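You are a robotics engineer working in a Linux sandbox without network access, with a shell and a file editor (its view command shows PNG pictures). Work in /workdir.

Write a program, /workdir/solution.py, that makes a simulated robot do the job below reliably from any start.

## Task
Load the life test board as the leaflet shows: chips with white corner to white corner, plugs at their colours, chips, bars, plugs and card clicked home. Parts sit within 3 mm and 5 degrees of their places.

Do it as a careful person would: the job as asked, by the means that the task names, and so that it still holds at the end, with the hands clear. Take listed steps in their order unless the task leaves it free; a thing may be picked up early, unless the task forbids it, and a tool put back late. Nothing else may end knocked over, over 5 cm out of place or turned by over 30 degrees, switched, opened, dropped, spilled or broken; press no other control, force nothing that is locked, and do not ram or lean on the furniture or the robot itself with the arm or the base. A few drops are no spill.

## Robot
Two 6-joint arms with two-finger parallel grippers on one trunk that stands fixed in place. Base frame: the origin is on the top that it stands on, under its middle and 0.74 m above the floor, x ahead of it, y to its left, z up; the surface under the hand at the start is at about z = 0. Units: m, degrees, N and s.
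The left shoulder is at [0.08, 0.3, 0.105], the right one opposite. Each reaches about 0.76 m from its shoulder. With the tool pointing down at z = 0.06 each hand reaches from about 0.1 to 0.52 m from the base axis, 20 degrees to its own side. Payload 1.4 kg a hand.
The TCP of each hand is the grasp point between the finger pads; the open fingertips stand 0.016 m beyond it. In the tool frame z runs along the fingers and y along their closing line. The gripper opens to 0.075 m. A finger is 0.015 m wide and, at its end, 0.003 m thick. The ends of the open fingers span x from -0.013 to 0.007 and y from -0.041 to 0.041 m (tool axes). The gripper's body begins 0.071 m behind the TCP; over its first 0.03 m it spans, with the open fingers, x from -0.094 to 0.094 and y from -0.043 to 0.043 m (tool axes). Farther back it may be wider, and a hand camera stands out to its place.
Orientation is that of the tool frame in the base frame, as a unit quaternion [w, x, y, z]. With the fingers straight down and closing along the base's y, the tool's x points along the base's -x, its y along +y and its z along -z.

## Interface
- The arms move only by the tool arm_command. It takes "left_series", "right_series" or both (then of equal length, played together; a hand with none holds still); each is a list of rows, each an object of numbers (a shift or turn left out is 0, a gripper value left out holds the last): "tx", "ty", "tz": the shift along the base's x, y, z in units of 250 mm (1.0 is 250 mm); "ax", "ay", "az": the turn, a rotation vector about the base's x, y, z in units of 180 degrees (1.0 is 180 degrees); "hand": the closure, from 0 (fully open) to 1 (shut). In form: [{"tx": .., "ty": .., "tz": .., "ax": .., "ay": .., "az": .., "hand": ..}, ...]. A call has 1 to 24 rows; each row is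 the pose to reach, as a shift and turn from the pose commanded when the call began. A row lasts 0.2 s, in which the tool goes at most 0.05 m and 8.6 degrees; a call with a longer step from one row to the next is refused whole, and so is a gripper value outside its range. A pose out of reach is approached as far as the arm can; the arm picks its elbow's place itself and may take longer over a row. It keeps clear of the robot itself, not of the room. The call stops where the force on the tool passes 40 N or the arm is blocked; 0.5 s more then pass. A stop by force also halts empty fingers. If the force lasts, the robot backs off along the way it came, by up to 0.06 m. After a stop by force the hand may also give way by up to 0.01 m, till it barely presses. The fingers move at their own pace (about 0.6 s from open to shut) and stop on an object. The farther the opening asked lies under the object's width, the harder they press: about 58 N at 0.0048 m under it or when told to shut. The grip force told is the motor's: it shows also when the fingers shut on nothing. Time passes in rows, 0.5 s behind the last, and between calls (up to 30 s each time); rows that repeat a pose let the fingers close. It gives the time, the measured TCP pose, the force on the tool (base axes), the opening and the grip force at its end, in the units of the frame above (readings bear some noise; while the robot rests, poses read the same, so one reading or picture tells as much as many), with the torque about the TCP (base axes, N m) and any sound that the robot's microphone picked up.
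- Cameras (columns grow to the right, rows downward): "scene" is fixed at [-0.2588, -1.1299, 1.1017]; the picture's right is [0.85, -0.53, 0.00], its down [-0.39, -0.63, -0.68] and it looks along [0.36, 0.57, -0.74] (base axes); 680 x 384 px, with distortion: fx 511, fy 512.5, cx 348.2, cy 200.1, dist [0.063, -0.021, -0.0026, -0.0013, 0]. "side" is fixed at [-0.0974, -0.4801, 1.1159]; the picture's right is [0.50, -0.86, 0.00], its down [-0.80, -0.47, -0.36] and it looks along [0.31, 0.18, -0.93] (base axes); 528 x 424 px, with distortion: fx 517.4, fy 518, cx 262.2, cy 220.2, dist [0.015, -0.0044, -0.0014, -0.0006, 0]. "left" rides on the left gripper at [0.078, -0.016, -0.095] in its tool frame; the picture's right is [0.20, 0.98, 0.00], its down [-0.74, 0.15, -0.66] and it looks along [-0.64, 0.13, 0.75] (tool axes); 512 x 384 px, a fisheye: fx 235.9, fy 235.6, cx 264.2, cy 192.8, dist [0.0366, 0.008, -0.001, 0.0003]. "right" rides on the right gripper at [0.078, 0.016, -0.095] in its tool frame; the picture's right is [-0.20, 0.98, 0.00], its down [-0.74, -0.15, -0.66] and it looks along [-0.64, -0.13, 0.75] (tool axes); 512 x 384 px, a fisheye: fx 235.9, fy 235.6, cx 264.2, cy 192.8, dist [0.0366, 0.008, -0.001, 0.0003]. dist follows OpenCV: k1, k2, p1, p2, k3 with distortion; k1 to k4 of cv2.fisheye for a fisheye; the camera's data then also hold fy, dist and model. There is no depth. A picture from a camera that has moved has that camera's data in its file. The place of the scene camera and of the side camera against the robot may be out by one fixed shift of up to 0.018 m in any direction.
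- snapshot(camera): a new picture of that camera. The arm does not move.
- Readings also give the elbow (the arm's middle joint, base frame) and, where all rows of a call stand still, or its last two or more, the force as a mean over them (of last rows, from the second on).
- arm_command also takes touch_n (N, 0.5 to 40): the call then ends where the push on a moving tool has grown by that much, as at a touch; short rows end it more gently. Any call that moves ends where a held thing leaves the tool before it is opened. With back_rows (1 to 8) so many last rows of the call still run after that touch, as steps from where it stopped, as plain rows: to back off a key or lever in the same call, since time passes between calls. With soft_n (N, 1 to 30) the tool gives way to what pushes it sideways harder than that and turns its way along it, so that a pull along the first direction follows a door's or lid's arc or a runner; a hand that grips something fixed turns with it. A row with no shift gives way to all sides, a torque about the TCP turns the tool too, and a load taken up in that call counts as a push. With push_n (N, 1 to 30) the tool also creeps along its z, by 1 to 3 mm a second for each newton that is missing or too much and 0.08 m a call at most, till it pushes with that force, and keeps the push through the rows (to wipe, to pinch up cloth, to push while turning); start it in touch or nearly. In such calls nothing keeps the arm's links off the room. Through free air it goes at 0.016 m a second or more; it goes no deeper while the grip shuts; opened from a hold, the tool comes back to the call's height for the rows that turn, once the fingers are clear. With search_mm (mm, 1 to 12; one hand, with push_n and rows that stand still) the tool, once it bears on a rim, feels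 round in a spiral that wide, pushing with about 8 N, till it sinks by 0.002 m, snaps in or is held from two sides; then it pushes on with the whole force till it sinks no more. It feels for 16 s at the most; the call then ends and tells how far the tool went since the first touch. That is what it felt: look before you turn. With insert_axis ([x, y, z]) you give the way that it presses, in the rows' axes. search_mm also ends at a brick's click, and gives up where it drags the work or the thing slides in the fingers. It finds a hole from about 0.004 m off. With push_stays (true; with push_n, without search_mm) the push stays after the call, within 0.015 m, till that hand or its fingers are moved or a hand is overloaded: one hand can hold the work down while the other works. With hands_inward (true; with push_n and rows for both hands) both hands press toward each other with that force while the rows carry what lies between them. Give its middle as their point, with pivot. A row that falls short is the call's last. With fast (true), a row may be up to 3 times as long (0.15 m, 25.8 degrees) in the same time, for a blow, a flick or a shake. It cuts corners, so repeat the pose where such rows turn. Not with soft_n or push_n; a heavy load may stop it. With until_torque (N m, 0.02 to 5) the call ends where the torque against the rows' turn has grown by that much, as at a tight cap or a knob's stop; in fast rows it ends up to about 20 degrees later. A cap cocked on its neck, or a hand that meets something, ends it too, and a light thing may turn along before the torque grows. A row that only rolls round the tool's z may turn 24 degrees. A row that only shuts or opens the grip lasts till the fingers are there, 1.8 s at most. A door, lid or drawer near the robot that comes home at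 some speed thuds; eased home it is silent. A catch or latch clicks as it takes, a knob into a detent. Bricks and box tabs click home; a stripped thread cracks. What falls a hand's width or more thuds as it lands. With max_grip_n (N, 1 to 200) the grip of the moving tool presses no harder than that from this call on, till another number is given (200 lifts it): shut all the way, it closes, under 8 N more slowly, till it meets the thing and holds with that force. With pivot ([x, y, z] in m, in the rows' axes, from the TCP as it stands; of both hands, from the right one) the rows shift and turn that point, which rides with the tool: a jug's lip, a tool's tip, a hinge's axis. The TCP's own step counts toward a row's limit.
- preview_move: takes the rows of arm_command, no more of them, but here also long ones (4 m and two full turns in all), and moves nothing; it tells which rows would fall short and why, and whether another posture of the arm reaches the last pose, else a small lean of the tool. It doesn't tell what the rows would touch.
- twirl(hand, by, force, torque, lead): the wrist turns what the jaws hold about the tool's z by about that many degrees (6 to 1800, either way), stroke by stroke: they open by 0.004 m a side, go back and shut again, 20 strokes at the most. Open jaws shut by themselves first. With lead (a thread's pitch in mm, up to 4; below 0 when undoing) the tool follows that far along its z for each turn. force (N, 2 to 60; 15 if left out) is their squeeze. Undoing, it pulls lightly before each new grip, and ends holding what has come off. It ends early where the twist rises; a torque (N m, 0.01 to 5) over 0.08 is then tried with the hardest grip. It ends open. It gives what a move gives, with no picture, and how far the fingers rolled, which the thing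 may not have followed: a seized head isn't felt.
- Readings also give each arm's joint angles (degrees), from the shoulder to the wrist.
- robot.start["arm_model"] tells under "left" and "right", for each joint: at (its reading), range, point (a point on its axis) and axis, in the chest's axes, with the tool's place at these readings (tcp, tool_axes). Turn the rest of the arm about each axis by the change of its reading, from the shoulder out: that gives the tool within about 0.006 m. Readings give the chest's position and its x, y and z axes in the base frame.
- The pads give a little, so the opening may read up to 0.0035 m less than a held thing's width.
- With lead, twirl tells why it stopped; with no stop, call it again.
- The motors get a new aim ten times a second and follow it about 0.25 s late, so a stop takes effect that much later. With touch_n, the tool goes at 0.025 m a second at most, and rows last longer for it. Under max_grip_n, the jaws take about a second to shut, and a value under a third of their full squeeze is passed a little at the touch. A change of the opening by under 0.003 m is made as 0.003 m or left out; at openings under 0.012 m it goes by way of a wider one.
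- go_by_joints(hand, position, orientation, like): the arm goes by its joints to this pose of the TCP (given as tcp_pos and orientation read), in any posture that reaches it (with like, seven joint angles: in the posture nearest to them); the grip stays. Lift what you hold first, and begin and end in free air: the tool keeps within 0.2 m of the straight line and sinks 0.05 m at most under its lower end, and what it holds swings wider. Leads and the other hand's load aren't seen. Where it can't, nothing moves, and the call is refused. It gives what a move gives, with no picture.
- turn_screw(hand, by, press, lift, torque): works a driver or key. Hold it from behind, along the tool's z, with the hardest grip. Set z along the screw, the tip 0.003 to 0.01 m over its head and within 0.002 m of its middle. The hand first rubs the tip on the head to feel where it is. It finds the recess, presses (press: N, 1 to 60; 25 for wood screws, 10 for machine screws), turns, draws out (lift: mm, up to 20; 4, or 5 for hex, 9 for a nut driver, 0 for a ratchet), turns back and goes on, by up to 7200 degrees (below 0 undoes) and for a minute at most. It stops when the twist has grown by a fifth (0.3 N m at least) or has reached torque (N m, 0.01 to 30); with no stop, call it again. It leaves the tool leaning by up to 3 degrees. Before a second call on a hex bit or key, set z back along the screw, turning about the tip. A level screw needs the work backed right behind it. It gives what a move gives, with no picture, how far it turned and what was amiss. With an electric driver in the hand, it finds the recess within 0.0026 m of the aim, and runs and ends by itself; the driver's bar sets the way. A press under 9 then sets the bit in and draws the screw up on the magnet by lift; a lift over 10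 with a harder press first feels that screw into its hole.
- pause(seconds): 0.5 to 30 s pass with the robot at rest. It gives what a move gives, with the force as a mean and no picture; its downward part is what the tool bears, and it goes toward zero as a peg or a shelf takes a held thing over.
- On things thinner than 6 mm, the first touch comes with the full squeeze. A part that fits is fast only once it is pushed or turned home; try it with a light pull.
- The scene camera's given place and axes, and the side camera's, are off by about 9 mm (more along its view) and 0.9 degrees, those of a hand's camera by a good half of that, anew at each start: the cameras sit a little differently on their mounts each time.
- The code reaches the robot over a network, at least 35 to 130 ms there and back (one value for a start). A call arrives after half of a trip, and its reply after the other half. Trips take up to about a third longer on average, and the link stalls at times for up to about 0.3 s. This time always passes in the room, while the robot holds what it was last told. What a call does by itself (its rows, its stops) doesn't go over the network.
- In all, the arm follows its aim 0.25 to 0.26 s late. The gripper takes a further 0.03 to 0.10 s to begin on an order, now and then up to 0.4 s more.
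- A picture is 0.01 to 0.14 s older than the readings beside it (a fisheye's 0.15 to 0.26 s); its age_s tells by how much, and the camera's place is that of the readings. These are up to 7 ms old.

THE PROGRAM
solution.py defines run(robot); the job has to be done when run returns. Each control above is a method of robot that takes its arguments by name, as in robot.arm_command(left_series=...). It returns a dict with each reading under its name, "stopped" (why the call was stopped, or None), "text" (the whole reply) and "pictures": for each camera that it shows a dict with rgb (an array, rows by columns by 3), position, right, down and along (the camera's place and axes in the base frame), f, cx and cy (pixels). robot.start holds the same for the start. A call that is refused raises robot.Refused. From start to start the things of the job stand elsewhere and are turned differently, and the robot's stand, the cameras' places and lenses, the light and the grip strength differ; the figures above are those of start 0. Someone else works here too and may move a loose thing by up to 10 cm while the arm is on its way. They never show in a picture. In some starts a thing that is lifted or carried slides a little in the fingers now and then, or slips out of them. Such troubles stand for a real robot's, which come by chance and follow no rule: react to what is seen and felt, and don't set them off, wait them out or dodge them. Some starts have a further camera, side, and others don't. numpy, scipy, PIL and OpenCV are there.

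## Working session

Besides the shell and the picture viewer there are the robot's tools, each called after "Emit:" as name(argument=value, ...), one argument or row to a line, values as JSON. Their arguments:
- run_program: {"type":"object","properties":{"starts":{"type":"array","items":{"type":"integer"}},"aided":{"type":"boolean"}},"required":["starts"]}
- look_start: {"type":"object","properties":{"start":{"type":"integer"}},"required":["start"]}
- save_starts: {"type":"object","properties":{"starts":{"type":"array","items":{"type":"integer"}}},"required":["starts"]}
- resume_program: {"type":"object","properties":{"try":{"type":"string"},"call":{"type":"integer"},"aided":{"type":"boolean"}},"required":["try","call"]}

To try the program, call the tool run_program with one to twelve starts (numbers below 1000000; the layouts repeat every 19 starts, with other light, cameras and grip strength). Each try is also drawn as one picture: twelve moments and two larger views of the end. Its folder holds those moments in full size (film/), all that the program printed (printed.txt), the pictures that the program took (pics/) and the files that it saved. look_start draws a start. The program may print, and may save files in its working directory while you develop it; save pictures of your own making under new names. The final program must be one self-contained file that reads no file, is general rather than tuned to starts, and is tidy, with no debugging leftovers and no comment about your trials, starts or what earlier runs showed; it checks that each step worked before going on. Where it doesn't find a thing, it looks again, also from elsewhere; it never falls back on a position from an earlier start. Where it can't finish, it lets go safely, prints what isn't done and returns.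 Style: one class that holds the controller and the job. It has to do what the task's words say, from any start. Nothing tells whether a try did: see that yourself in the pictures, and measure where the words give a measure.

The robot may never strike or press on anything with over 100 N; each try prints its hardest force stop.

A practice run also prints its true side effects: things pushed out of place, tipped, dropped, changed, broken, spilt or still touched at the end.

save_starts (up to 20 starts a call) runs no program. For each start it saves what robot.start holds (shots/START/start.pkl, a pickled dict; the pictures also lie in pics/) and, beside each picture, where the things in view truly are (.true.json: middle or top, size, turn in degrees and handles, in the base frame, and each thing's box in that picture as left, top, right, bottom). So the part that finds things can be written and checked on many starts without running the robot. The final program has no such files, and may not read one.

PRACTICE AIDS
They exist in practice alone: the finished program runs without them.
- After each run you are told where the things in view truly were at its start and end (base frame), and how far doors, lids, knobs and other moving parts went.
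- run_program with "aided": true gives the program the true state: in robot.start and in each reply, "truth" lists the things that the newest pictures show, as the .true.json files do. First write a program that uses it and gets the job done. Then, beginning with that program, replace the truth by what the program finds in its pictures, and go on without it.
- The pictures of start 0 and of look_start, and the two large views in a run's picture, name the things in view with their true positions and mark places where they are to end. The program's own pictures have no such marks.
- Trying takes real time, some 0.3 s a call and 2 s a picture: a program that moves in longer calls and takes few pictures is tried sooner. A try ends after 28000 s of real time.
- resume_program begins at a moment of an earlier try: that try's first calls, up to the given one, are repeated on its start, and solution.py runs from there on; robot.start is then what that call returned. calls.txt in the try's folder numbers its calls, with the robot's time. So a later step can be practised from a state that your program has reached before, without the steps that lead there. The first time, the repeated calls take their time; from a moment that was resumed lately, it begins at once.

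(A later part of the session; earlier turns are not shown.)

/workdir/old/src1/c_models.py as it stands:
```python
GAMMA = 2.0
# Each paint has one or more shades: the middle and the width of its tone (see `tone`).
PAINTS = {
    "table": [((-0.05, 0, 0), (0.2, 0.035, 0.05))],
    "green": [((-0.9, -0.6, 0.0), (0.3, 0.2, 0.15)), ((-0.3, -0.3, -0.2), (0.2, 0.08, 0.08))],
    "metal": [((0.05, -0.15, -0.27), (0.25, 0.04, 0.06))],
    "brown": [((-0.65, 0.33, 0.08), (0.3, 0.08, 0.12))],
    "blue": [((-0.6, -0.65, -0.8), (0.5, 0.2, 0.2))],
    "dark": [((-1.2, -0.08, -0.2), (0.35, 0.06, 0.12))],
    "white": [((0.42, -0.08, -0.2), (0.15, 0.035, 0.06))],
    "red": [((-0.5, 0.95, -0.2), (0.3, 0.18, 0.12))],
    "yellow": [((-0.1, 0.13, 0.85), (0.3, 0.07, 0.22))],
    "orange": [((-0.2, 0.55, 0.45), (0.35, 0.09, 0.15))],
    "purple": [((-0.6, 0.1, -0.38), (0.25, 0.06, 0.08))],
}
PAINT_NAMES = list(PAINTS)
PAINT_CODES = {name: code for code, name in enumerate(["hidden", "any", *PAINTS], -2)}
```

```bash
cd /workdir && wc -l src/*.py && cat src/a_geom.py src/b_solid.py src/c_models.py
```

```text
   88 src/a_geom.py
   96 src/b_solid.py
  103 src/c_models.py
  211 src/d_vision.py
  111 src/e_search.py
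   90 src/f_arm.py
  121 src/g_map.py
   73 src/m_control.py
   62 src/n_see.py
   51 src/o_plan.py
 1006 total
"""Loads the life test board: chips, heat sinks, clamp bars, load plugs and the pattern card.

Every part and the board have a shape model whose edges are fitted to the hand cameras' pictures. A part is
picked, regripped on the table if need be, lined up with its seat in the picture, felt in and pressed home.
Poses are 4 x 4 matrices in metres, angles are degrees, and shapes are given in millimetres.
"""
from functools import lru_cache
from itertools import product
from types import SimpleNamespace as Record

import cv2
import numpy as np
from scipy.optimize import least_squares
from scipy.sparse.csgraph import dijkstra
from scipy.spatial import ConvexHull
from scipy.spatial.transform import Rotation

MM = 0.001
DEG = np.pi / 180


# ---------------------------------------------------------------- poses, singly or in stacks

def pose(rotation=np.eye(3), position=(0, 0, 0)):
    m = np.zeros(np.broadcast_shapes(np.shape(rotation)[:-2], np.shape(position)[:-1]) + (4, 4))
    m[..., :3, :3], m[..., :3, 3], m[..., 3, 3] = rotation, position, 1
    return m


def shift(x=0.0, y=0.0, z=0.0):
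    return pose(position=np.stack(np.broadcast_arrays(x, y, z), -1))


def turn(axis, degrees):
    i, j = {"x": (1, 2), "y": (2, 0), "z": (0, 1)}[axis]
    angle = np.asarray(degrees) * DEG
    m = np.tile(np.eye(4), angle.shape + (1, 1))
    m[..., i, i] = m[..., j, j] = np.cos(angle)
    m[..., j, i], m[..., i, j] = np.sin(angle), -np.sin(angle)
    return m


def inverse(m):
    back = np.swapaxes(m[..., :3, :3], -1, -2)
    return pose(back, -(back @ m[..., :3, 3:])[..., 0])


def apply(m, points):
    """Points moved by a pose, or by each pose of a stack."""
    moved = np.asarray(points) @ np.swapaxes(m[..., :3, :3], -1, -2)
    return moved + (m[..., None, :3, 3] if np.ndim(points) > 1 else m[..., :3, 3])


def unit(v):
    return v / (np.linalg.norm(v, axis=-1, keepdims=True) + 1e-12)


def from_twist(twist):
    """A pose from a shift and a rotation vector."""
    twist = np.array(twist, float)
    return pose(Rotation.from_rotvec(twist[..., 3:]).as_matrix(), twist[..., :3])


def to_twist(m):
    return np.concatenate([m[..., :3, 3], Rotation.from_matrix(m[..., :3, :3]).as_rotvec()], -1)


def between(first, second, shares):
    """Poses on the straight way from the first to the second."""
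    return first @ from_twist(np.multiply.outer(shares, to_twist(inverse(first) @ second)))


def apart(first, second):
    """The distance and the angle between two poses."""
    twist = to_twist(inverse(first) @ second)
    return np.linalg.norm(twist[..., :3], axis=-1), np.linalg.norm(twist[..., 3:], axis=-1) / DEG


def spread(millimetres, degrees):
    """Standard deviations of a twist."""
    return np.r_[np.broadcast_to(millimetres, 3) * MM, np.broadcast_to(degrees, 3) * DEG]


def combinations(*ranges):
    """One array for each range, which together run through all their combinations."""
    return [values.ravel() for values in np.meshgrid(*ranges, indexing="ij")]


# ---------------------------------------------------------------- shapes made of convex solids

def loft(first, second, paint):
    """The solid between two outlines with as many corners each."""
    first, second = np.array(first) * MM, np.array(second) * MM
    corners = np.r_[first, second]
    edges = list(zip(second, np.roll(second, -1, 0)))
    if np.abs(second - first).max() > 0.2 * MM:
        edges += list(zip(first, np.roll(first, -1, 0))) + list(zip(first, second))
    rim = np.vstack([np.linspace(a, b, 5) for a, b in edges])
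    return Record(planes=np.unique(ConvexHull(corners).equations.round(8), axis=0), paint=paint, corners=corners,
                  edges=edges, rim=rim)


def prism(outline, bottom, top, paint):
    return loft(*([(x, y, z) for x, y in outline] for z in (bottom, top)), paint)


def box(x, y, width, depth, bottom, top, paint):
    outline = np.array([[-1, -1], [1, -1], [1, 1], [-1, 1]]) * (width / 2, depth / 2) + (x, y)
    return prism(outline, bottom, top, paint)


def disc(x, y, diameter, bottom, top, paint, sides=8):
    angles = (np.arange(sides) + 0.5) * 2 * np.pi / sides
    radius = diameter / (1 + np.cos(np.pi / sides))
    return prism(np.c_[x + radius * np.cos(angles), y + radius * np.sin(angles)], bottom, top, paint)


def corner_mark(x, y, size, height):
    return prism([[x, y], [x + size, y], [x, y + size]], height, height + 0.05, "white")


def walls(x, y, outer, inner, bottom, top, paint):
    """Four walls round a pocket."""
    thick = (np.array(outer) - inner) / 2
    away = (np.array(outer) + inner) / 4
    return [solid for s in (-1, 1) for solid in (
        box(x + s * away[0], y, thick[0], inner[1], bottom, top, paint),
        box(x, y + s * away[1], outer[0], thick[1], bottom, top, paint))]


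def shape(solids, spacing):
    """Solids joined for ray casting, with points every `spacing` millimetres along their edges."""
    points, tangents, owners = [np.zeros((0, 3))], [np.zeros((0, 3))], []
    for index, solid in enumerate(solids):
        for a, b in solid.edges if solid.paint != "hidden" else ():
            count = max(1, int(np.linalg.norm(b - a) / MM / spacing + 0.37))
            points.append(a + np.outer((np.arange(count) + 0.5) / count, b - a))
            tangents.append(np.tile(unit(b - a), (count, 1)))
            owners += [index] * count
    centres = np.array([(s.corners.min(0) + s.corners.max(0)) / 2 for s in solids])
    corners = np.vstack([s.corners for s in solids])
    return Record(solids=solids, points=np.vstack(points), tangents=np.vstack(tangents), owners=np.array(owners),
                  centres=centres, corners=corners, middle=(corners.min(0) + corners.max(0)) / 2,
                  radii=np.array([np.linalg.norm(s.corners - c, axis=1).max() for s, c in zip(solids, centres)]))


def skin(solids, spacing):
    """Points about `spacing` millimetres apart over the faces of solids."""
    points = []
    for solid in solids:
        for a, b, c in solid.corners[ConvexHull(solid.corners).simplices]:
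            count = int(max(np.linalg.norm(e) for e in (a - b, b - c, c - a)) / MM / spacing * 2) + 1
            u, v = (k / count for k in combinations(range(count + 1), range(count + 1)))
            points.append((a + np.outer(u, b - a) + np.outer(v, c - a))[u + v < 1.001])
    corners = np.vstack([solid.corners for solid in solids])
    points = np.vstack(points)
    first = np.unique(np.round(points / MM / spacing), axis=0, return_index=True)[1]
    return np.r_[np.unique(corners, axis=0), points[first]]


def cast(scene, rays):
    """What rays from the camera meet first. `scene` lists (shape, pose in the camera's frame)."""
    count = len(rays)
    hit = Record(depth=np.full(count, np.inf), item=np.full(count, -1), solid=np.full(count, -1),
                 paint=np.full(count, -1), normal=np.zeros((count, 3)))
    for item, (body, place) in enumerate(scene):
        origin, local = -place[:3, 3] @ place[:3, :3], rays @ place[:3, :3]
        towards = body.centres - origin
        near = (towards ** 2).sum(1) - np.maximum(local @ towards.T, 0) ** 2 < body.radii ** 2
        for index in np.flatnonzero(near.any(0)):
            solid, chosen = body.solids[index], np.flatnonzero(near[:, index])
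            slope = local[chosen] @ solid.planes[:, :3].T
            slope[np.abs(slope) < 1e-12] = 1e-12
            reach = -(solid.planes[:, :3] @ origin + solid.planes[:, 3]) / slope
            entering = np.where(slope < 0, reach, -np.inf)
            depth = entering.max(1)
            met = (depth > 0) & (depth < np.where(slope > 0, reach, np.inf).min(1)) & (depth < hit.depth[chosen])
            chosen = chosen[met]
            hit.depth[chosen], hit.item[chosen], hit.solid[chosen] = depth[met], item, index
            hit.paint[chosen] = PAINT_CODES[solid.paint]
            hit.normal[chosen] = solid.planes[entering[met].argmax(1), :3] @ place[:3, :3].T
    return hit


# ---------------------------------------------------------------- what the things look like

GAMMA = 2.0
# Each paint's tones (see `tone`) lie near a line from its lit to its shaded look. The last triple is the line's width.
PAINTS = {
    "table": [(0.05, 0, 0), (-0.5, 0, 0.02), (0.1, 0.022, 0.04)],
    "green": [(-0.25, -0.28, -0.15), (-0.85, -0.6, 0.15), (-1.7, -0.5, 0.3), (0.15, 0.09, 0.08)],
    "metal": [(0.06, -0.12, -0.28), (-0.8, -0.03, -0.04), (0.1, 0.022, 0.035)],
    "brown": [(-0.5, 0.2, 0.09), (-1.55, 0.15, 0.4), (0.1, 0.055, 0.07)],
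    "blue": [(-0.38, -0.58, -0.82), (-1.3, -0.6, -0.62), (0.15, 0.13, 0.11)],
    "dark": [(-0.92, -0.08, -0.18), (-1.9, -0.1, 0.13), (0.12, 0.05, 0.07)],
    "white": [(0.42, -0.09, -0.23), (-0.3, -0.045, -0.13), (0.09, 0.018, 0.035)],
    "red": [(-0.47, 0.9, -0.11), (-1.35, 0.8, 0.22), (0.12, 0.1, 0.07)],
    "yellow": [(-0.08, 0.1, 0.85), (-0.95, 0.17, 1.2), (0.12, 0.035, 0.18)],
    "orange": [(-0.22, 0.51, 0.5), (-1.15, 0.58, 0.9), (0.1, 0.055, 0.13)],
    "purple": [(-0.33, 0.07, -0.31), (-1.2, 0.05, -0.15), (0.1, 0.035, 0.06)],
    "paper": [(0.1, -0.07, -0.17), (-0.3, -0.05, -0.12), (0.1, 0.022, 0.04)],
}
PAINT_CODES = {name: code for code, name in enumerate(["hidden", "any", *PAINTS], -2)}

PCB = 17.6                      # the circuit board's face over the table
STATIONS = (-80, 0, 80)         # along the board
SOCKET_Y, PLUG_Y, LABEL_Y, SLOT_X, POST_Y, POST_TOP = 16, -51, -66, 134, 35, PCB + 55


def board_shape():
    solids = [box(0, 0, 318, 158, 0, PCB - 1.8, "metal"), box(0, 0, 308, 148, PCB - 1.8, PCB, "green")]
    for x in STATIONS:
        solids += walls(x, SOCKET_Y, (51.6, 51.6), (35.2, 35.2), PCB, PCB + 9, "brown")
        solids += walls(x, PLUG_Y, (27.6, 15.8), (21.2, 9.2), PCB, PCB + 8, "dark")
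        solids += [box(x, SOCKET_Y, 35.2, 35.2, PCB, PCB + 4.5, "brown"),
                   corner_mark(x - 25.8, SOCKET_Y - 25.8, 9.7, PCB + 9), corner_mark(x - 34, SOCKET_Y - 34, 15, PCB),
                   box(x, LABEL_Y, 30, 8, PCB, PCB + 0.05, "any")]
        solids += [disc(x, SOCKET_Y + y, 5.5, PCB, POST_TOP, "hidden") for y in (-POST_Y, POST_Y)]
    return shape(solids + walls(SLOT_X, SOCKET_Y, (13.6, 79.6), (3.2, 61.2), PCB, PCB + 10, "blue"), 3)


def finger_solids(sign, opening):
    """One finger in the tool's frame. Each section: z, back edge, gap, thickness at the front and at the back."""
    sections = [(16, -5.2, 0, 3, 3), (-11.2, -28.5, 0.6, 7.6, 4), (-49.3, -63, 3.4, 23.4, 8), (-60, -90, 3.4, 23.4, 8)]
    rings = [[(x, sign * (opening / 2 + y), z) for x, y in ((7.1, gap), (7.1, front), (edge, back), (edge, gap))]
             for z, edge, gap, front, back in sections]
    return [loft(upper, lower, paint) for lower, upper, paint in zip(rings, rings[1:], ("dark", "dark", "hidden"))]


@lru_cache(maxsize=None)
def hand_shape(opening):
    """The gripper as its own camera sees it, at an opening in millimetres."""
    return shape(finger_solids(1, opening) + finger_solids(-1, opening) + [box(-42, 0, 100, 130, -130, -60, "hidden")], 2)


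def part_kind(name, paint, solids, rests, seats, widths, height, depths, slides=(0,), tilt=42, entry=0):
    """A kind of part: the paint it is known by, the ways it rests, its seats on the board and the ways to grip it.

    It is gripped across `widths` (by yaw), with the fingertips one of `depths` beyond a point at `height`.
    The fingers let it into its seat but for `entry`.
    """
    yaw, back, pitch, depth, slide = combinations(list(widths), (0, 180), np.arange(-16, 17) * 6.9, depths, slides)
    grips = (turn("z", yaw) @ shift(slide * MM, 0, height * MM) @ turn("z", back) @ turn("y", 180 - pitch)
             @ shift(-MM, 0, (depth - 16) * MM))
    chosen = np.abs(pitch) < tilt
    twins = turn("z", [0] if name == "chip" else [0, 180])
    return Record(name=name, paint=paint, shape=shape(solids, 1.5), rests=rests, twins=twins, entry=entry * MM,
                  seats=[shift(x * MM, y * MM, (PCB + z) * MM) for x, y, z in seats], skin=np.float32(skin(solids, 8)),
                  grips=grips[chosen], widths=np.array([widths[key] for key in yaw[chosen]]),
                  prices=(0.15 * (max(depths) - depth) + np.abs(slide) / 30)[chosen])


def resting(lift, axis="x", degrees=0, middle=0):
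    """A part's pose on a flat top: turned about a point `middle` over its foot, which comes to lie at `lift`."""
    return shift(z=lift * MM) @ turn(axis, degrees) @ shift(z=-middle * MM)


def post_holes(diameter, height):
    return [disc(0, y, diameter, height, height + 0.05, "any", 12) for y in (-POST_Y, POST_Y)]


def plug_kind(colour):
    return part_kind(colour + " plug", colour, [box(0, 0, 20, 8, 0, 8, "dark"), box(0, 0, 26, 14, 8, 28, colour)],
                     [resting(7, "x", 90, 18), resting(0), resting(4)], [(x, PLUG_Y, 0) for x in STATIONS],
                     widths={90: 26, 0: 14}, height=21, depths=(0.5, 4, 8), tilt=112)


BOARD = board_shape()
LEAFLET = shape([loft(*([(x, y + dy, z) for x, dy in ((-210, 0), (210, 0), (210, 3), (-210, 3))]
                        for y, z in ((-96, 0), (93, 265))), "paper")], 6)
CHIP = part_kind("chip", "yellow", [box(0, 0, 34, 34, 0, 4.5, "hidden"), box(0, 0, 40, 40, 4.5, 8, "purple"),
                                    box(0, 0, 24, 24, 8, 9, "yellow"), corner_mark(-20, -20, 10.3, 8)],
                 [resting(12), resting(0)], [(x, SOCKET_Y, 4.5) for x in STATIONS],
                 widths={90: 40, 0: 40}, height=6, depths=(3.5, 1.5), entry=3.5)
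SINK = part_kind("heat sink", "blue", [box(0, 0, 44, 86, 0, 5, "blue"), *post_holes(6.8, 5),
                                       *(box(x, 0, 2, 52, 5, 26, "blue") for x in range(-21, 22, 6))],
                 [resting(0)], [(x, SOCKET_Y, 13.5) for x in STATIONS], widths={90: 44}, height=16, depths=(8,))
BAR = part_kind("clamp bar", "orange", [box(0, 0, 16, 86, 0, 11, "orange"), *post_holes(6.6, 11)],
                [resting(0)], [(x, SOCKET_Y, 39.5) for x in STATIONS],
                widths={90: 16}, height=7, depths=(4, 1.5), slides=(0, -14, 14))
PLUGS = [plug_kind(colour) for colour in ("white", "yellow", "red")]
CARD = part_kind("pattern card", "white", [box(0, 0, 2, 60, 0, 42, "green"), box(0, 0, 12, 44, 42, 56, "white"),
                                           box(0, 0, 6, 40, 18, 34, "dark")],
                 [resting(4)], [(SLOT_X, SOCKET_Y, 0)], widths={90: 12}, height=50, depths=(7,), tilt=56)
KINDS = [CHIP, SINK, BAR, *PLUGS, CARD]
```

```bash
cd /workdir && cat src/d_vision.py src/e_search.py
```

```text
# ---------------------------------------------------------------- pictures

def project(view, points):
    """Pixels of points given in the camera's frame."""
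    x, y, z = points[..., 0], points[..., 1], points[..., 2]
    k = view.dist
    if view.fisheye:
        radius = np.hypot(x, y) + 1e-12
        angle = np.arctan2(radius, z)
        a2 = angle * angle
        scale = angle * (1 + a2 * (k[0] + a2 * (k[1] + a2 * (k[2] + a2 * k[3])))) / radius
        x, y = x * scale, y * scale
    else:
        x, y = x / np.maximum(z, 1e-3), y / np.maximum(z, 1e-3)
        r2 = np.minimum(x * x + y * y, 2.0)
        scale = 1 + r2 * (k[0] + r2 * (k[1] + r2 * k[4]))
        x, y = (x * scale + 2 * k[2] * x * y + k[3] * (r2 + 2 * x * x),
                y * scale + 2 * k[3] * x * y + k[2] * (r2 + 2 * y * y))
    return np.stack([x, y], -1) * view.focal + view.centre


def rays_of(view, pixels):
    """Unit rays in the camera's frame through pixels."""
    aim = flat = (np.asarray(pixels, float) - view.centre) / view.focal
    for _ in range(7):
        if view.fisheye:
            angle = np.linalg.norm(flat, axis=-1, keepdims=True)
            rays = np.concatenate([unit(flat) * np.sin(angle), np.cos(angle)], -1)
        else:
            rays = unit(np.concatenate([flat, np.ones_like(flat[..., :1])], -1))
        flat = flat + 0.9 * (aim - (project(view, rays) - view.centre) / view.focal)
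    return rays


def sample(image, pixels, method=cv2.INTER_LINEAR):
    """Values of an image at pixels in an array of any shape; nothing outside it."""
    flat = pixels.reshape(-1, 2).astype(np.float32)
    padded = np.r_[flat, np.zeros((1024 - len(flat) % 1024, 2), np.float32)].reshape(-1, 1024, 2)
    values = cv2.remap(image, padded, None, method)
    return values.reshape(-1, *image.shape[2:])[:len(flat)].reshape(*pixels.shape[:-1], *image.shape[2:])


def tone(rgb, table):
    """Brightness, red against green and green against blue, all relative to the table's colour."""
    r, g, b = np.moveaxis(np.log(rgb / table + 0.06) - np.log(1.06), -1, 0)
    return np.stack([(r + g + b) / 3, r - g, g - b], -1)


def make_view(picture, place):
    """A picture ready for use, taken by a camera at `place`: each pixel has a share of each paint."""
    rgb = picture["rgb"].astype(np.float32)
    view = Record(rgb=rgb, place=place, focal=np.array([picture["f"], picture.get("fy", picture["f"])]),
                  centre=np.array([picture["cx"], picture["cy"]]), fisheye=picture.get("model") == "fisheye",
                  dist=np.array(picture.get("dist", np.zeros(5))), blockers=[])
    grid = np.stack(np.meshgrid(np.arange(rgb.shape[1]), np.arange(rgb.shape[0])), -1)
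    view.usable = np.ones(rgb.shape[:2], np.float32)
    if view.fisheye:
        view.usable[np.linalg.norm(grid - view.centre, axis=-1) > 250] = 0
    view.usable[:2] = view.usable[-2:] = view.usable[:, :2] = view.usable[:, -2:] = 0
    smooth = cv2.GaussianBlur(rgb, (0, 0), 0.6)
    view.table = table_colour(view, smooth[::4, ::4], grid[::4, ::4])
    view.light = (rgb / np.float32(view.table[1])) ** GAMMA
    tones = tone(smooth, view.table).astype(np.float32)
    likeness = np.array([paint_likeness(tones, *np.float32(line)) for line in PAINTS.values()])
    view.shares, view.bright = (likeness / (likeness.max(0) + np.float32(0.005))) ** 2, tones[..., 0] > 0.15
    return view


def paint_likeness(tones, *line):
    """Up to 1 for tones on a paint's line, which is twice as wide at its shaded end."""
    *line, width = line
    least = np.inf
    for first, second in zip(line, line[1:]):
        way, offset = (second - first) / width, (tones - first) / width
        along = offset @ way
        share = np.clip(along / (way @ way), 0, 1)
        gap = np.einsum("...i,...i", offset, offset) - share * (2 * along - share * (way @ way))
        least = np.minimum(least, gap / (1 + share) ** 2)
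    return (1 + least / 6) ** np.float32(-4)


def table_colour(view, rgb, pixels):
    """The commonest tan among the pixels that look at the work area."""
    rays = rays_of(view, pixels) @ view.place[:3, :3].T
    spots = view.place[:3, 3] - rays * (view.place[2, 3] / np.minimum(rays[..., 2:], -1e-3))
    tan = (np.abs(tone(rgb, np.array([1.14, 1, 0.65]) * rgb[..., 1:2] + 1e-3)[..., 1:]) < (0.12, 0.2)).all(-1)
    tan &= rgb[..., 1] > 55
    near = tan & (np.abs(spots[..., 0] - 0.25) < 0.25) & (np.abs(spots[..., 1]) < 0.7)
    colours = rgb[near if near.sum() > 100 else tan if tan.any() else ~tan]
    colour = np.median(colours, 0)
    for _ in range(3):
        close = (np.abs(tone(colours, colour)) < (0.2, 0.05, 0.08)).all(-1)
        colour = np.median(colours[close], 0) if close.any() else colour
    return colour


def share_of(view, paints, pixels):
    """For each row of pixels, the share of that row's paint."""
    shares = np.zeros(pixels.shape[:-1], np.float32)
    for paint in np.unique(paints[paints >= 0]):
        shares[paints == paint] = sample(view.shares[paint], pixels[paints == paint])
    return shares


def visible_edges(view, body, place, others, clear=2.0):
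    """The edge points of a shape that show as a lone step in the picture, with the paint on each side."""
    points = apply(place, body.points)
    pixels = project(view, points)
    along = project(view, points + 1e-4 * body.tangents @ place[:3, :3].T) - pixels
    chosen = np.flatnonzero((sample(view.usable, pixels) > 0.99) & (np.linalg.norm(along, axis=1) > 0.01))
    across = unit(along[chosen])[:, ::-1] * (1, -1)
    probes = pixels[chosen, None] + across[:, None] * np.array([-clear, -0.25, 0.25, clear])[:, None]
    hit = cast([(body, place)] + others + view.blockers, rays_of(view, probes.reshape(-1, 2)))
    depth, item, solid, paint = (v.reshape(-1, 4) for v in (hit.depth, hit.item, hit.solid, hit.paint))
    normal = hit.normal.reshape(-1, 4, 3)
    alike = (paint[:, 1:] == paint[:, :-1]) & (np.abs(normal[:, 1:] - normal[:, :-1]).sum(-1) < 0.3)
    distance = np.linalg.norm(points[chosen], axis=1)
    own = (item[:, 1:3] == 0) & (solid[:, 1:3] == body.owners[chosen, None])
    good = (own & (np.abs(depth[:, 1:3] - distance[:, None]) < 0.015 * distance[:, None])).any(1)
    good &= (depth[:, 1:3].min(1) > 0.985 * distance) & (paint != -2).all(1) & ~alike[:, 1]
    return Record(index=chosen[good], paints=paint[good][:, 1:3], lone=(alike[:, 0] & alike[:, 2])[good])


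def find_edges(view, pixels, across, edges, reach):
    """How far each edge lies from its pixel along `across`, and how clearly it shows there."""
    steps = np.arange(-reach - 2.5, reach + 2.6, 0.5)
    line = pixels[:, None] + across[:, None] * steps[:, None]
    offsets = steps[5:-5]

    def sides(profile):
        means = (profile[:, :-3] + profile[:, 1:-2] + profile[:, 2:-1] + profile[:, 3:]) / 4
        return means[:, :len(offsets)], means[:, -len(offsets):]

    if reach > 2:
        first = sides(share_of(view, edges.paints[:, 0], line))
        second = sides(share_of(view, edges.paints[:, 1], line))
        known = np.maximum((edges.paints >= 0).sum(1, keepdims=True), 1)
        score = (first[0] - first[1] + second[1] - second[0]) / known
        best = (score * np.exp(-0.5 * (offsets / reach) ** 2)).argmax(1)
        return offsets[best], np.clip(score[np.arange(len(best)), best] - 0.15, 0, 0.5) * 2
    along = across[:, None, ::-1] * (1, -1)
    profile = sum(sample(view.light, line + k * along, cv2.INTER_CUBIC) for k in (-1, 0, 1)) / 3
    slope = profile[:, 6:-4] - profile[:, 4:-6] + profile[:, 7:-3] - profile[:, 3:-7]
    strength = np.linalg.norm(slope, axis=-1)
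    best = (strength[:, 1:-1] * np.exp(-0.125 * (offsets[1:-1] / reach) ** 2)).argmax(1) + 1
    before, peak, after = (strength[np.arange(len(best)), best + k] for k in (-1, 0, 1))
    found = offsets[best] + 0.25 * (after - before) / np.maximum(2 * peak - before - after, 1e-6)
    clear = (peak >= before) & (peak >= after) & edges.lone
    level = np.linalg.norm(profile[np.arange(len(best)), best + 5], axis=-1) + 0.01
    return np.where(clear, found, 0), clear * np.clip((peak / level ** (1 - 1 / GAMMA) / GAMMA - 0.06) / 0.25, 0, 1)


def fit(view, body, place, sigma, others=(), reaches=(8, 6, 4, 3, 2, 2, 1.5), prior=None):
    """The pose in the camera's frame that lays a shape's edges on the picture's.

    It starts at `place` and is drawn towards `prior`, of which `sigma` is the spread in the shape's axes.
    """
    prior = place if prior is None else prior
    edges, result = None, Record(place=place, matched=0.0, count=0, information=np.zeros((6, 6)))
    for step, reach in enumerate(reaches):
        if step % 2 == 0 or edges is None:
            edges = visible_edges(view, body, place, list(others))
        if len(edges.index) < 8:
            return result
        local, tangents = body.points[edges.index], body.tangents[edges.index]
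        pixels = project(view, apply(place, local))
        moved = np.stack([project(view, apply(place, local + 1e-5 * e)) - pixels for e in np.eye(3)], -1) / 1e-5
        across = unit(np.einsum("nij,nj->ni", moved, tangents))[:, ::-1] * (1, -1)
        offsets, weights = find_edges(view, pixels, across, edges, reach)
        slope = np.einsum("ni,nij->nj", across, moved)
        jacobian = np.c_[slope, np.cross(local, slope)]
        gap, twist = to_twist(inverse(place) @ prior), np.zeros(6)
        noise = 0.5 if reach <= 2 else 0.35 * reach
        for scale in (3, 2, 1.4, 1, 1):
            errors = offsets - jacobian @ twist
            robust = weights / (1 + (errors / (scale * noise)) ** 2) ** 2 / noise ** 2
            information = jacobian.T @ (jacobian * robust[:, None])
            twist = np.linalg.solve(information + np.diag(sigma ** -2.0),
                                    jacobian.T @ (robust * offsets) + gap / sigma ** 2)
        place = place @ from_twist(twist)
        agree = (np.abs(errors) < 0.8) & (weights > 0.1)
        telling = edges.lone & (edges.paints[:, 0] != edges.paints[:, 1])
        result = Record(place=place, matched=agree[telling].mean() if telling.any() else 0.0, count=agree.sum(),
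                        information=information, edges=edges, pixels=pixels + across * offsets[:, None],
                        across=across, weights=weights, errors=errors)
    return result


def surface_spots(view, body, place, others=(), limit=400):
    """Points on the seen faces of a shape with their paints, and points just outside its outline."""
    pixels = project(view, apply(place, body.corners))
    low, high = pixels.min(0), pixels.max(0)
    rim = 0.12 * np.sqrt((high - low).prod()) + 1
    step = np.sqrt((high - low + 2 * rim).prod() / (2 * limit))
    grid = np.stack(np.meshgrid(*(np.arange(a - rim, b + rim, step) for a, b in zip(low, high))), -1)
    rays = rays_of(view, grid.reshape(-1, 2))
    hit = cast([(body, place)] + list(others), rays)
    inside = (hit.item == 0) & (hit.paint >= 0)
    size = 2 * int(round(rim / step)) + 1
    around = cv2.dilate(inside.reshape(grid.shape[:2]).astype(np.uint8), np.ones((size, size), np.uint8))
    outside = (around.ravel() > 0) & (hit.item < 0)
    back = inverse(place)
    return Record(points=apply(back, rays[inside] * hit.depth[inside, None]), paints=hit.paint[inside],
                  outside=apply(back, rays[outside] * np.linalg.norm(apply(place, body.corners.mean(0)))))


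def camera_place(picture):
    axes = np.c_[picture["right"], picture["down"], picture["along"]]
    return pose(Rotation.from_matrix(axes).as_matrix(), picture["position"])


# ---------------------------------------------------------------- finding things

def outline_mask(view, scene, margin=0):
    """The pixels that shapes cover. `scene` lists (shape, pose in the camera's frame)."""
    mask = np.zeros(view.usable.shape, np.uint8)
    for body, place in scene:
        for solid in body.solids:
            pixels = np.clip(project(view, apply(place, solid.rim)), -2000, 2000)
            cv2.fillConvexPoly(mask, cv2.convexHull(pixels.round().astype(np.int32)), 1)
    return cv2.dilate(mask, np.ones((2 * margin + 1,) * 2, np.uint8)) > 0


def ground_points(view, pixels, height):
    """Where the rays through pixels meet a level."""
    rays = rays_of(view, pixels) @ view.place[:3, :3].T
    return view.place[:3, 3] + rays * (height - view.place[2, 3]) / np.minimum(rays[..., 2:], -1e-3)


def paint_evidence(view, spots, places, alone=0.0):
    """For poses in the camera's frame: up to 1 if the picture shows the paints there, below 0 if it doesn't.

    `alone` is the weight of having only the table or a dark holder round it.
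    """
    if len(spots.paints) < 5 or len(spots.outside) < 5:
        return np.zeros(places.shape[:-2])

    def mean_share(paint, pixels):
        return sample(view.shares[paint], pixels) * sample(view.open, pixels)

    counts, score = np.bincount(spots.paints), 0
    for paint in np.flatnonzero(counts):
        pixels = project(view, apply(places, spots.points[spots.paints == paint]))
        evidence = mean_share(paint, pixels) - 0.5 * mean_share(PAINT_CODES["table"], pixels)
        score = score + evidence.mean(-1) * np.sqrt(counts[paint]) / np.sqrt(counts).sum()
    pixels = project(view, apply(places, spots.outside))
    score = score - mean_share(counts.argmax(), pixels).mean(-1)
    if alone:
        plain = np.maximum(*(sample(view.shares[PAINT_CODES[name]], pixels) for name in ("table", "dark")))
        score = score - alone * (1 - plain).mean(-1)
    return score


def table_places():
    x, y, yaw = combinations(np.arange(-0.15, 0.8, 0.04), np.arange(-0.8, 0.8, 0.04), np.arange(0, 360, 15))
    return shift(x, y) @ turn("z", yaw)


def places_round(places, distance, degrees):
    x, y, yaw = combinations(*[np.linspace(-1, 1, 5)] * 3)
    return (places[..., None, :, :] @ shift(distance * x, distance * y) @ turn("z", degrees * yaw)).reshape(-1, 4, 4)


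@lru_cache(maxsize=None)
def face_spots(name, count):
    """Spots on the face of the board or the leaflet."""
    body, slope = {"board": (BOARD, 0), "leaflet": (LEAFLET, 54.5)}[name]
    lens = Record(focal=np.ones(2) * 500, centre=np.zeros(2), dist=np.zeros(5), fisheye=False)
    return surface_spots(lens, body, inverse(shift(*body.middle) @ turn("x", slope + 180) @ shift(z=-2)), limit=count)


def find_large(views, name, places):
    """The place near one of those given where pictures show the board or the leaflet, and how clearly."""
    for count, keep, step in ((40, 20, 1), (150, 6, 0.3), (400, 1, 0)):
        scores = sum(paint_evidence(view, face_spots(name, count), np.float32(inverse(view.place) @ places))
                     for view in views)
        places = places_round(places[np.argsort(-scores)[:keep]], 0.025 * step, 8 * step)
    return places[0], scores.max()


def blobs(view, kind):
    """Where patches of a kind's paint lie that have about its size."""
    mask = (view.shares[PAINT_CODES[kind.paint]] > 0.5) & (view.open > 0) & (view.bright | (kind.paint != "white"))
    count, _, stats, middles = cv2.connectedComponentsWithStats(cv2.morphologyEx(np.uint8(mask), cv2.MORPH_CLOSE, None))
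    painted = np.vstack([solid.corners for solid in kind.shape.solids if solid.paint == kind.paint])
    sizes, middle = np.sort(np.ptp(painted, axis=0)), painted.mean(0)
    for index in range(1, count):
        spot = ground_points(view, middles[index], apply(kind.rests[0], middle)[2])
        distance = np.linalg.norm(spot - view.place[:3, 3])
        area = stats[index, cv2.CC_STAT_AREA] * (distance / view.focal[0]) ** 2
        if stats[index, cv2.CC_STAT_AREA] > 12 and 0.2 < area / sizes[1:].prod() < 2.5:
            yield Record(pixel=middles[index], middle=middle, spot=spot, distance=distance)


def find_part(view, kind, blob, rests):
    """The best pose of a resting part on a patch of its paint, in the base frame, and how well it fits."""
    x, y = (0.004 + blob.distance * 0.005) * np.array(combinations(*[np.linspace(-1, 1, 5)] * 2))
    back, fits = inverse(view.place), []
    for rest in rests:
        guesses = []
        for yaw in range(0, 180 if abs(rest[2, 2]) > 0.9 and len(kind.twins) > 1 else 360, 18):
            middle = apply(turn("z", yaw) @ rest, blob.middle)
            places = shift(x, y) @ shift(*ground_points(view, blob.pixel, middle[2]) - middle) @ turn("z", yaw) @ rest
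            spots = surface_spots(view, kind.shape, back @ places[len(x) // 2], view.blockers, 150)
            scores = paint_evidence(view, spots, back @ places, 0.5)
            guesses.append((scores.max(), places[scores.argmax()]))
        guesses.sort(key=lambda guess: -guess[0])
        fits += [fit_resting(view, kind, place) for score, place in guesses[:4] if score > max(0.2, guesses[0][0] - 0.12)]
    return max(fits, key=lambda found: found.score, default=None)


def fit_resting(view, kind, place, reaches=(5, 4, 3, 2, 2, 1.5)):
    """Refines the pose of a part that rests on a level top."""
    upright = np.abs(place[2, :3]) > 0.7
    back = inverse(view.place)
    found = fit(view, kind.shape, back @ place, spread(np.where(upright, 1, 8), np.where(upright, 12, 1)), (), reaches)
    spots = surface_spots(view, kind.shape, found.place, view.blockers, 600)
    found.paints = float(paint_evidence(view, spots, found.place, 0.5))
    found.score, found.place, found.kind = (found.paints + found.matched) / 2, view.place @ found.place, kind
    return found
```

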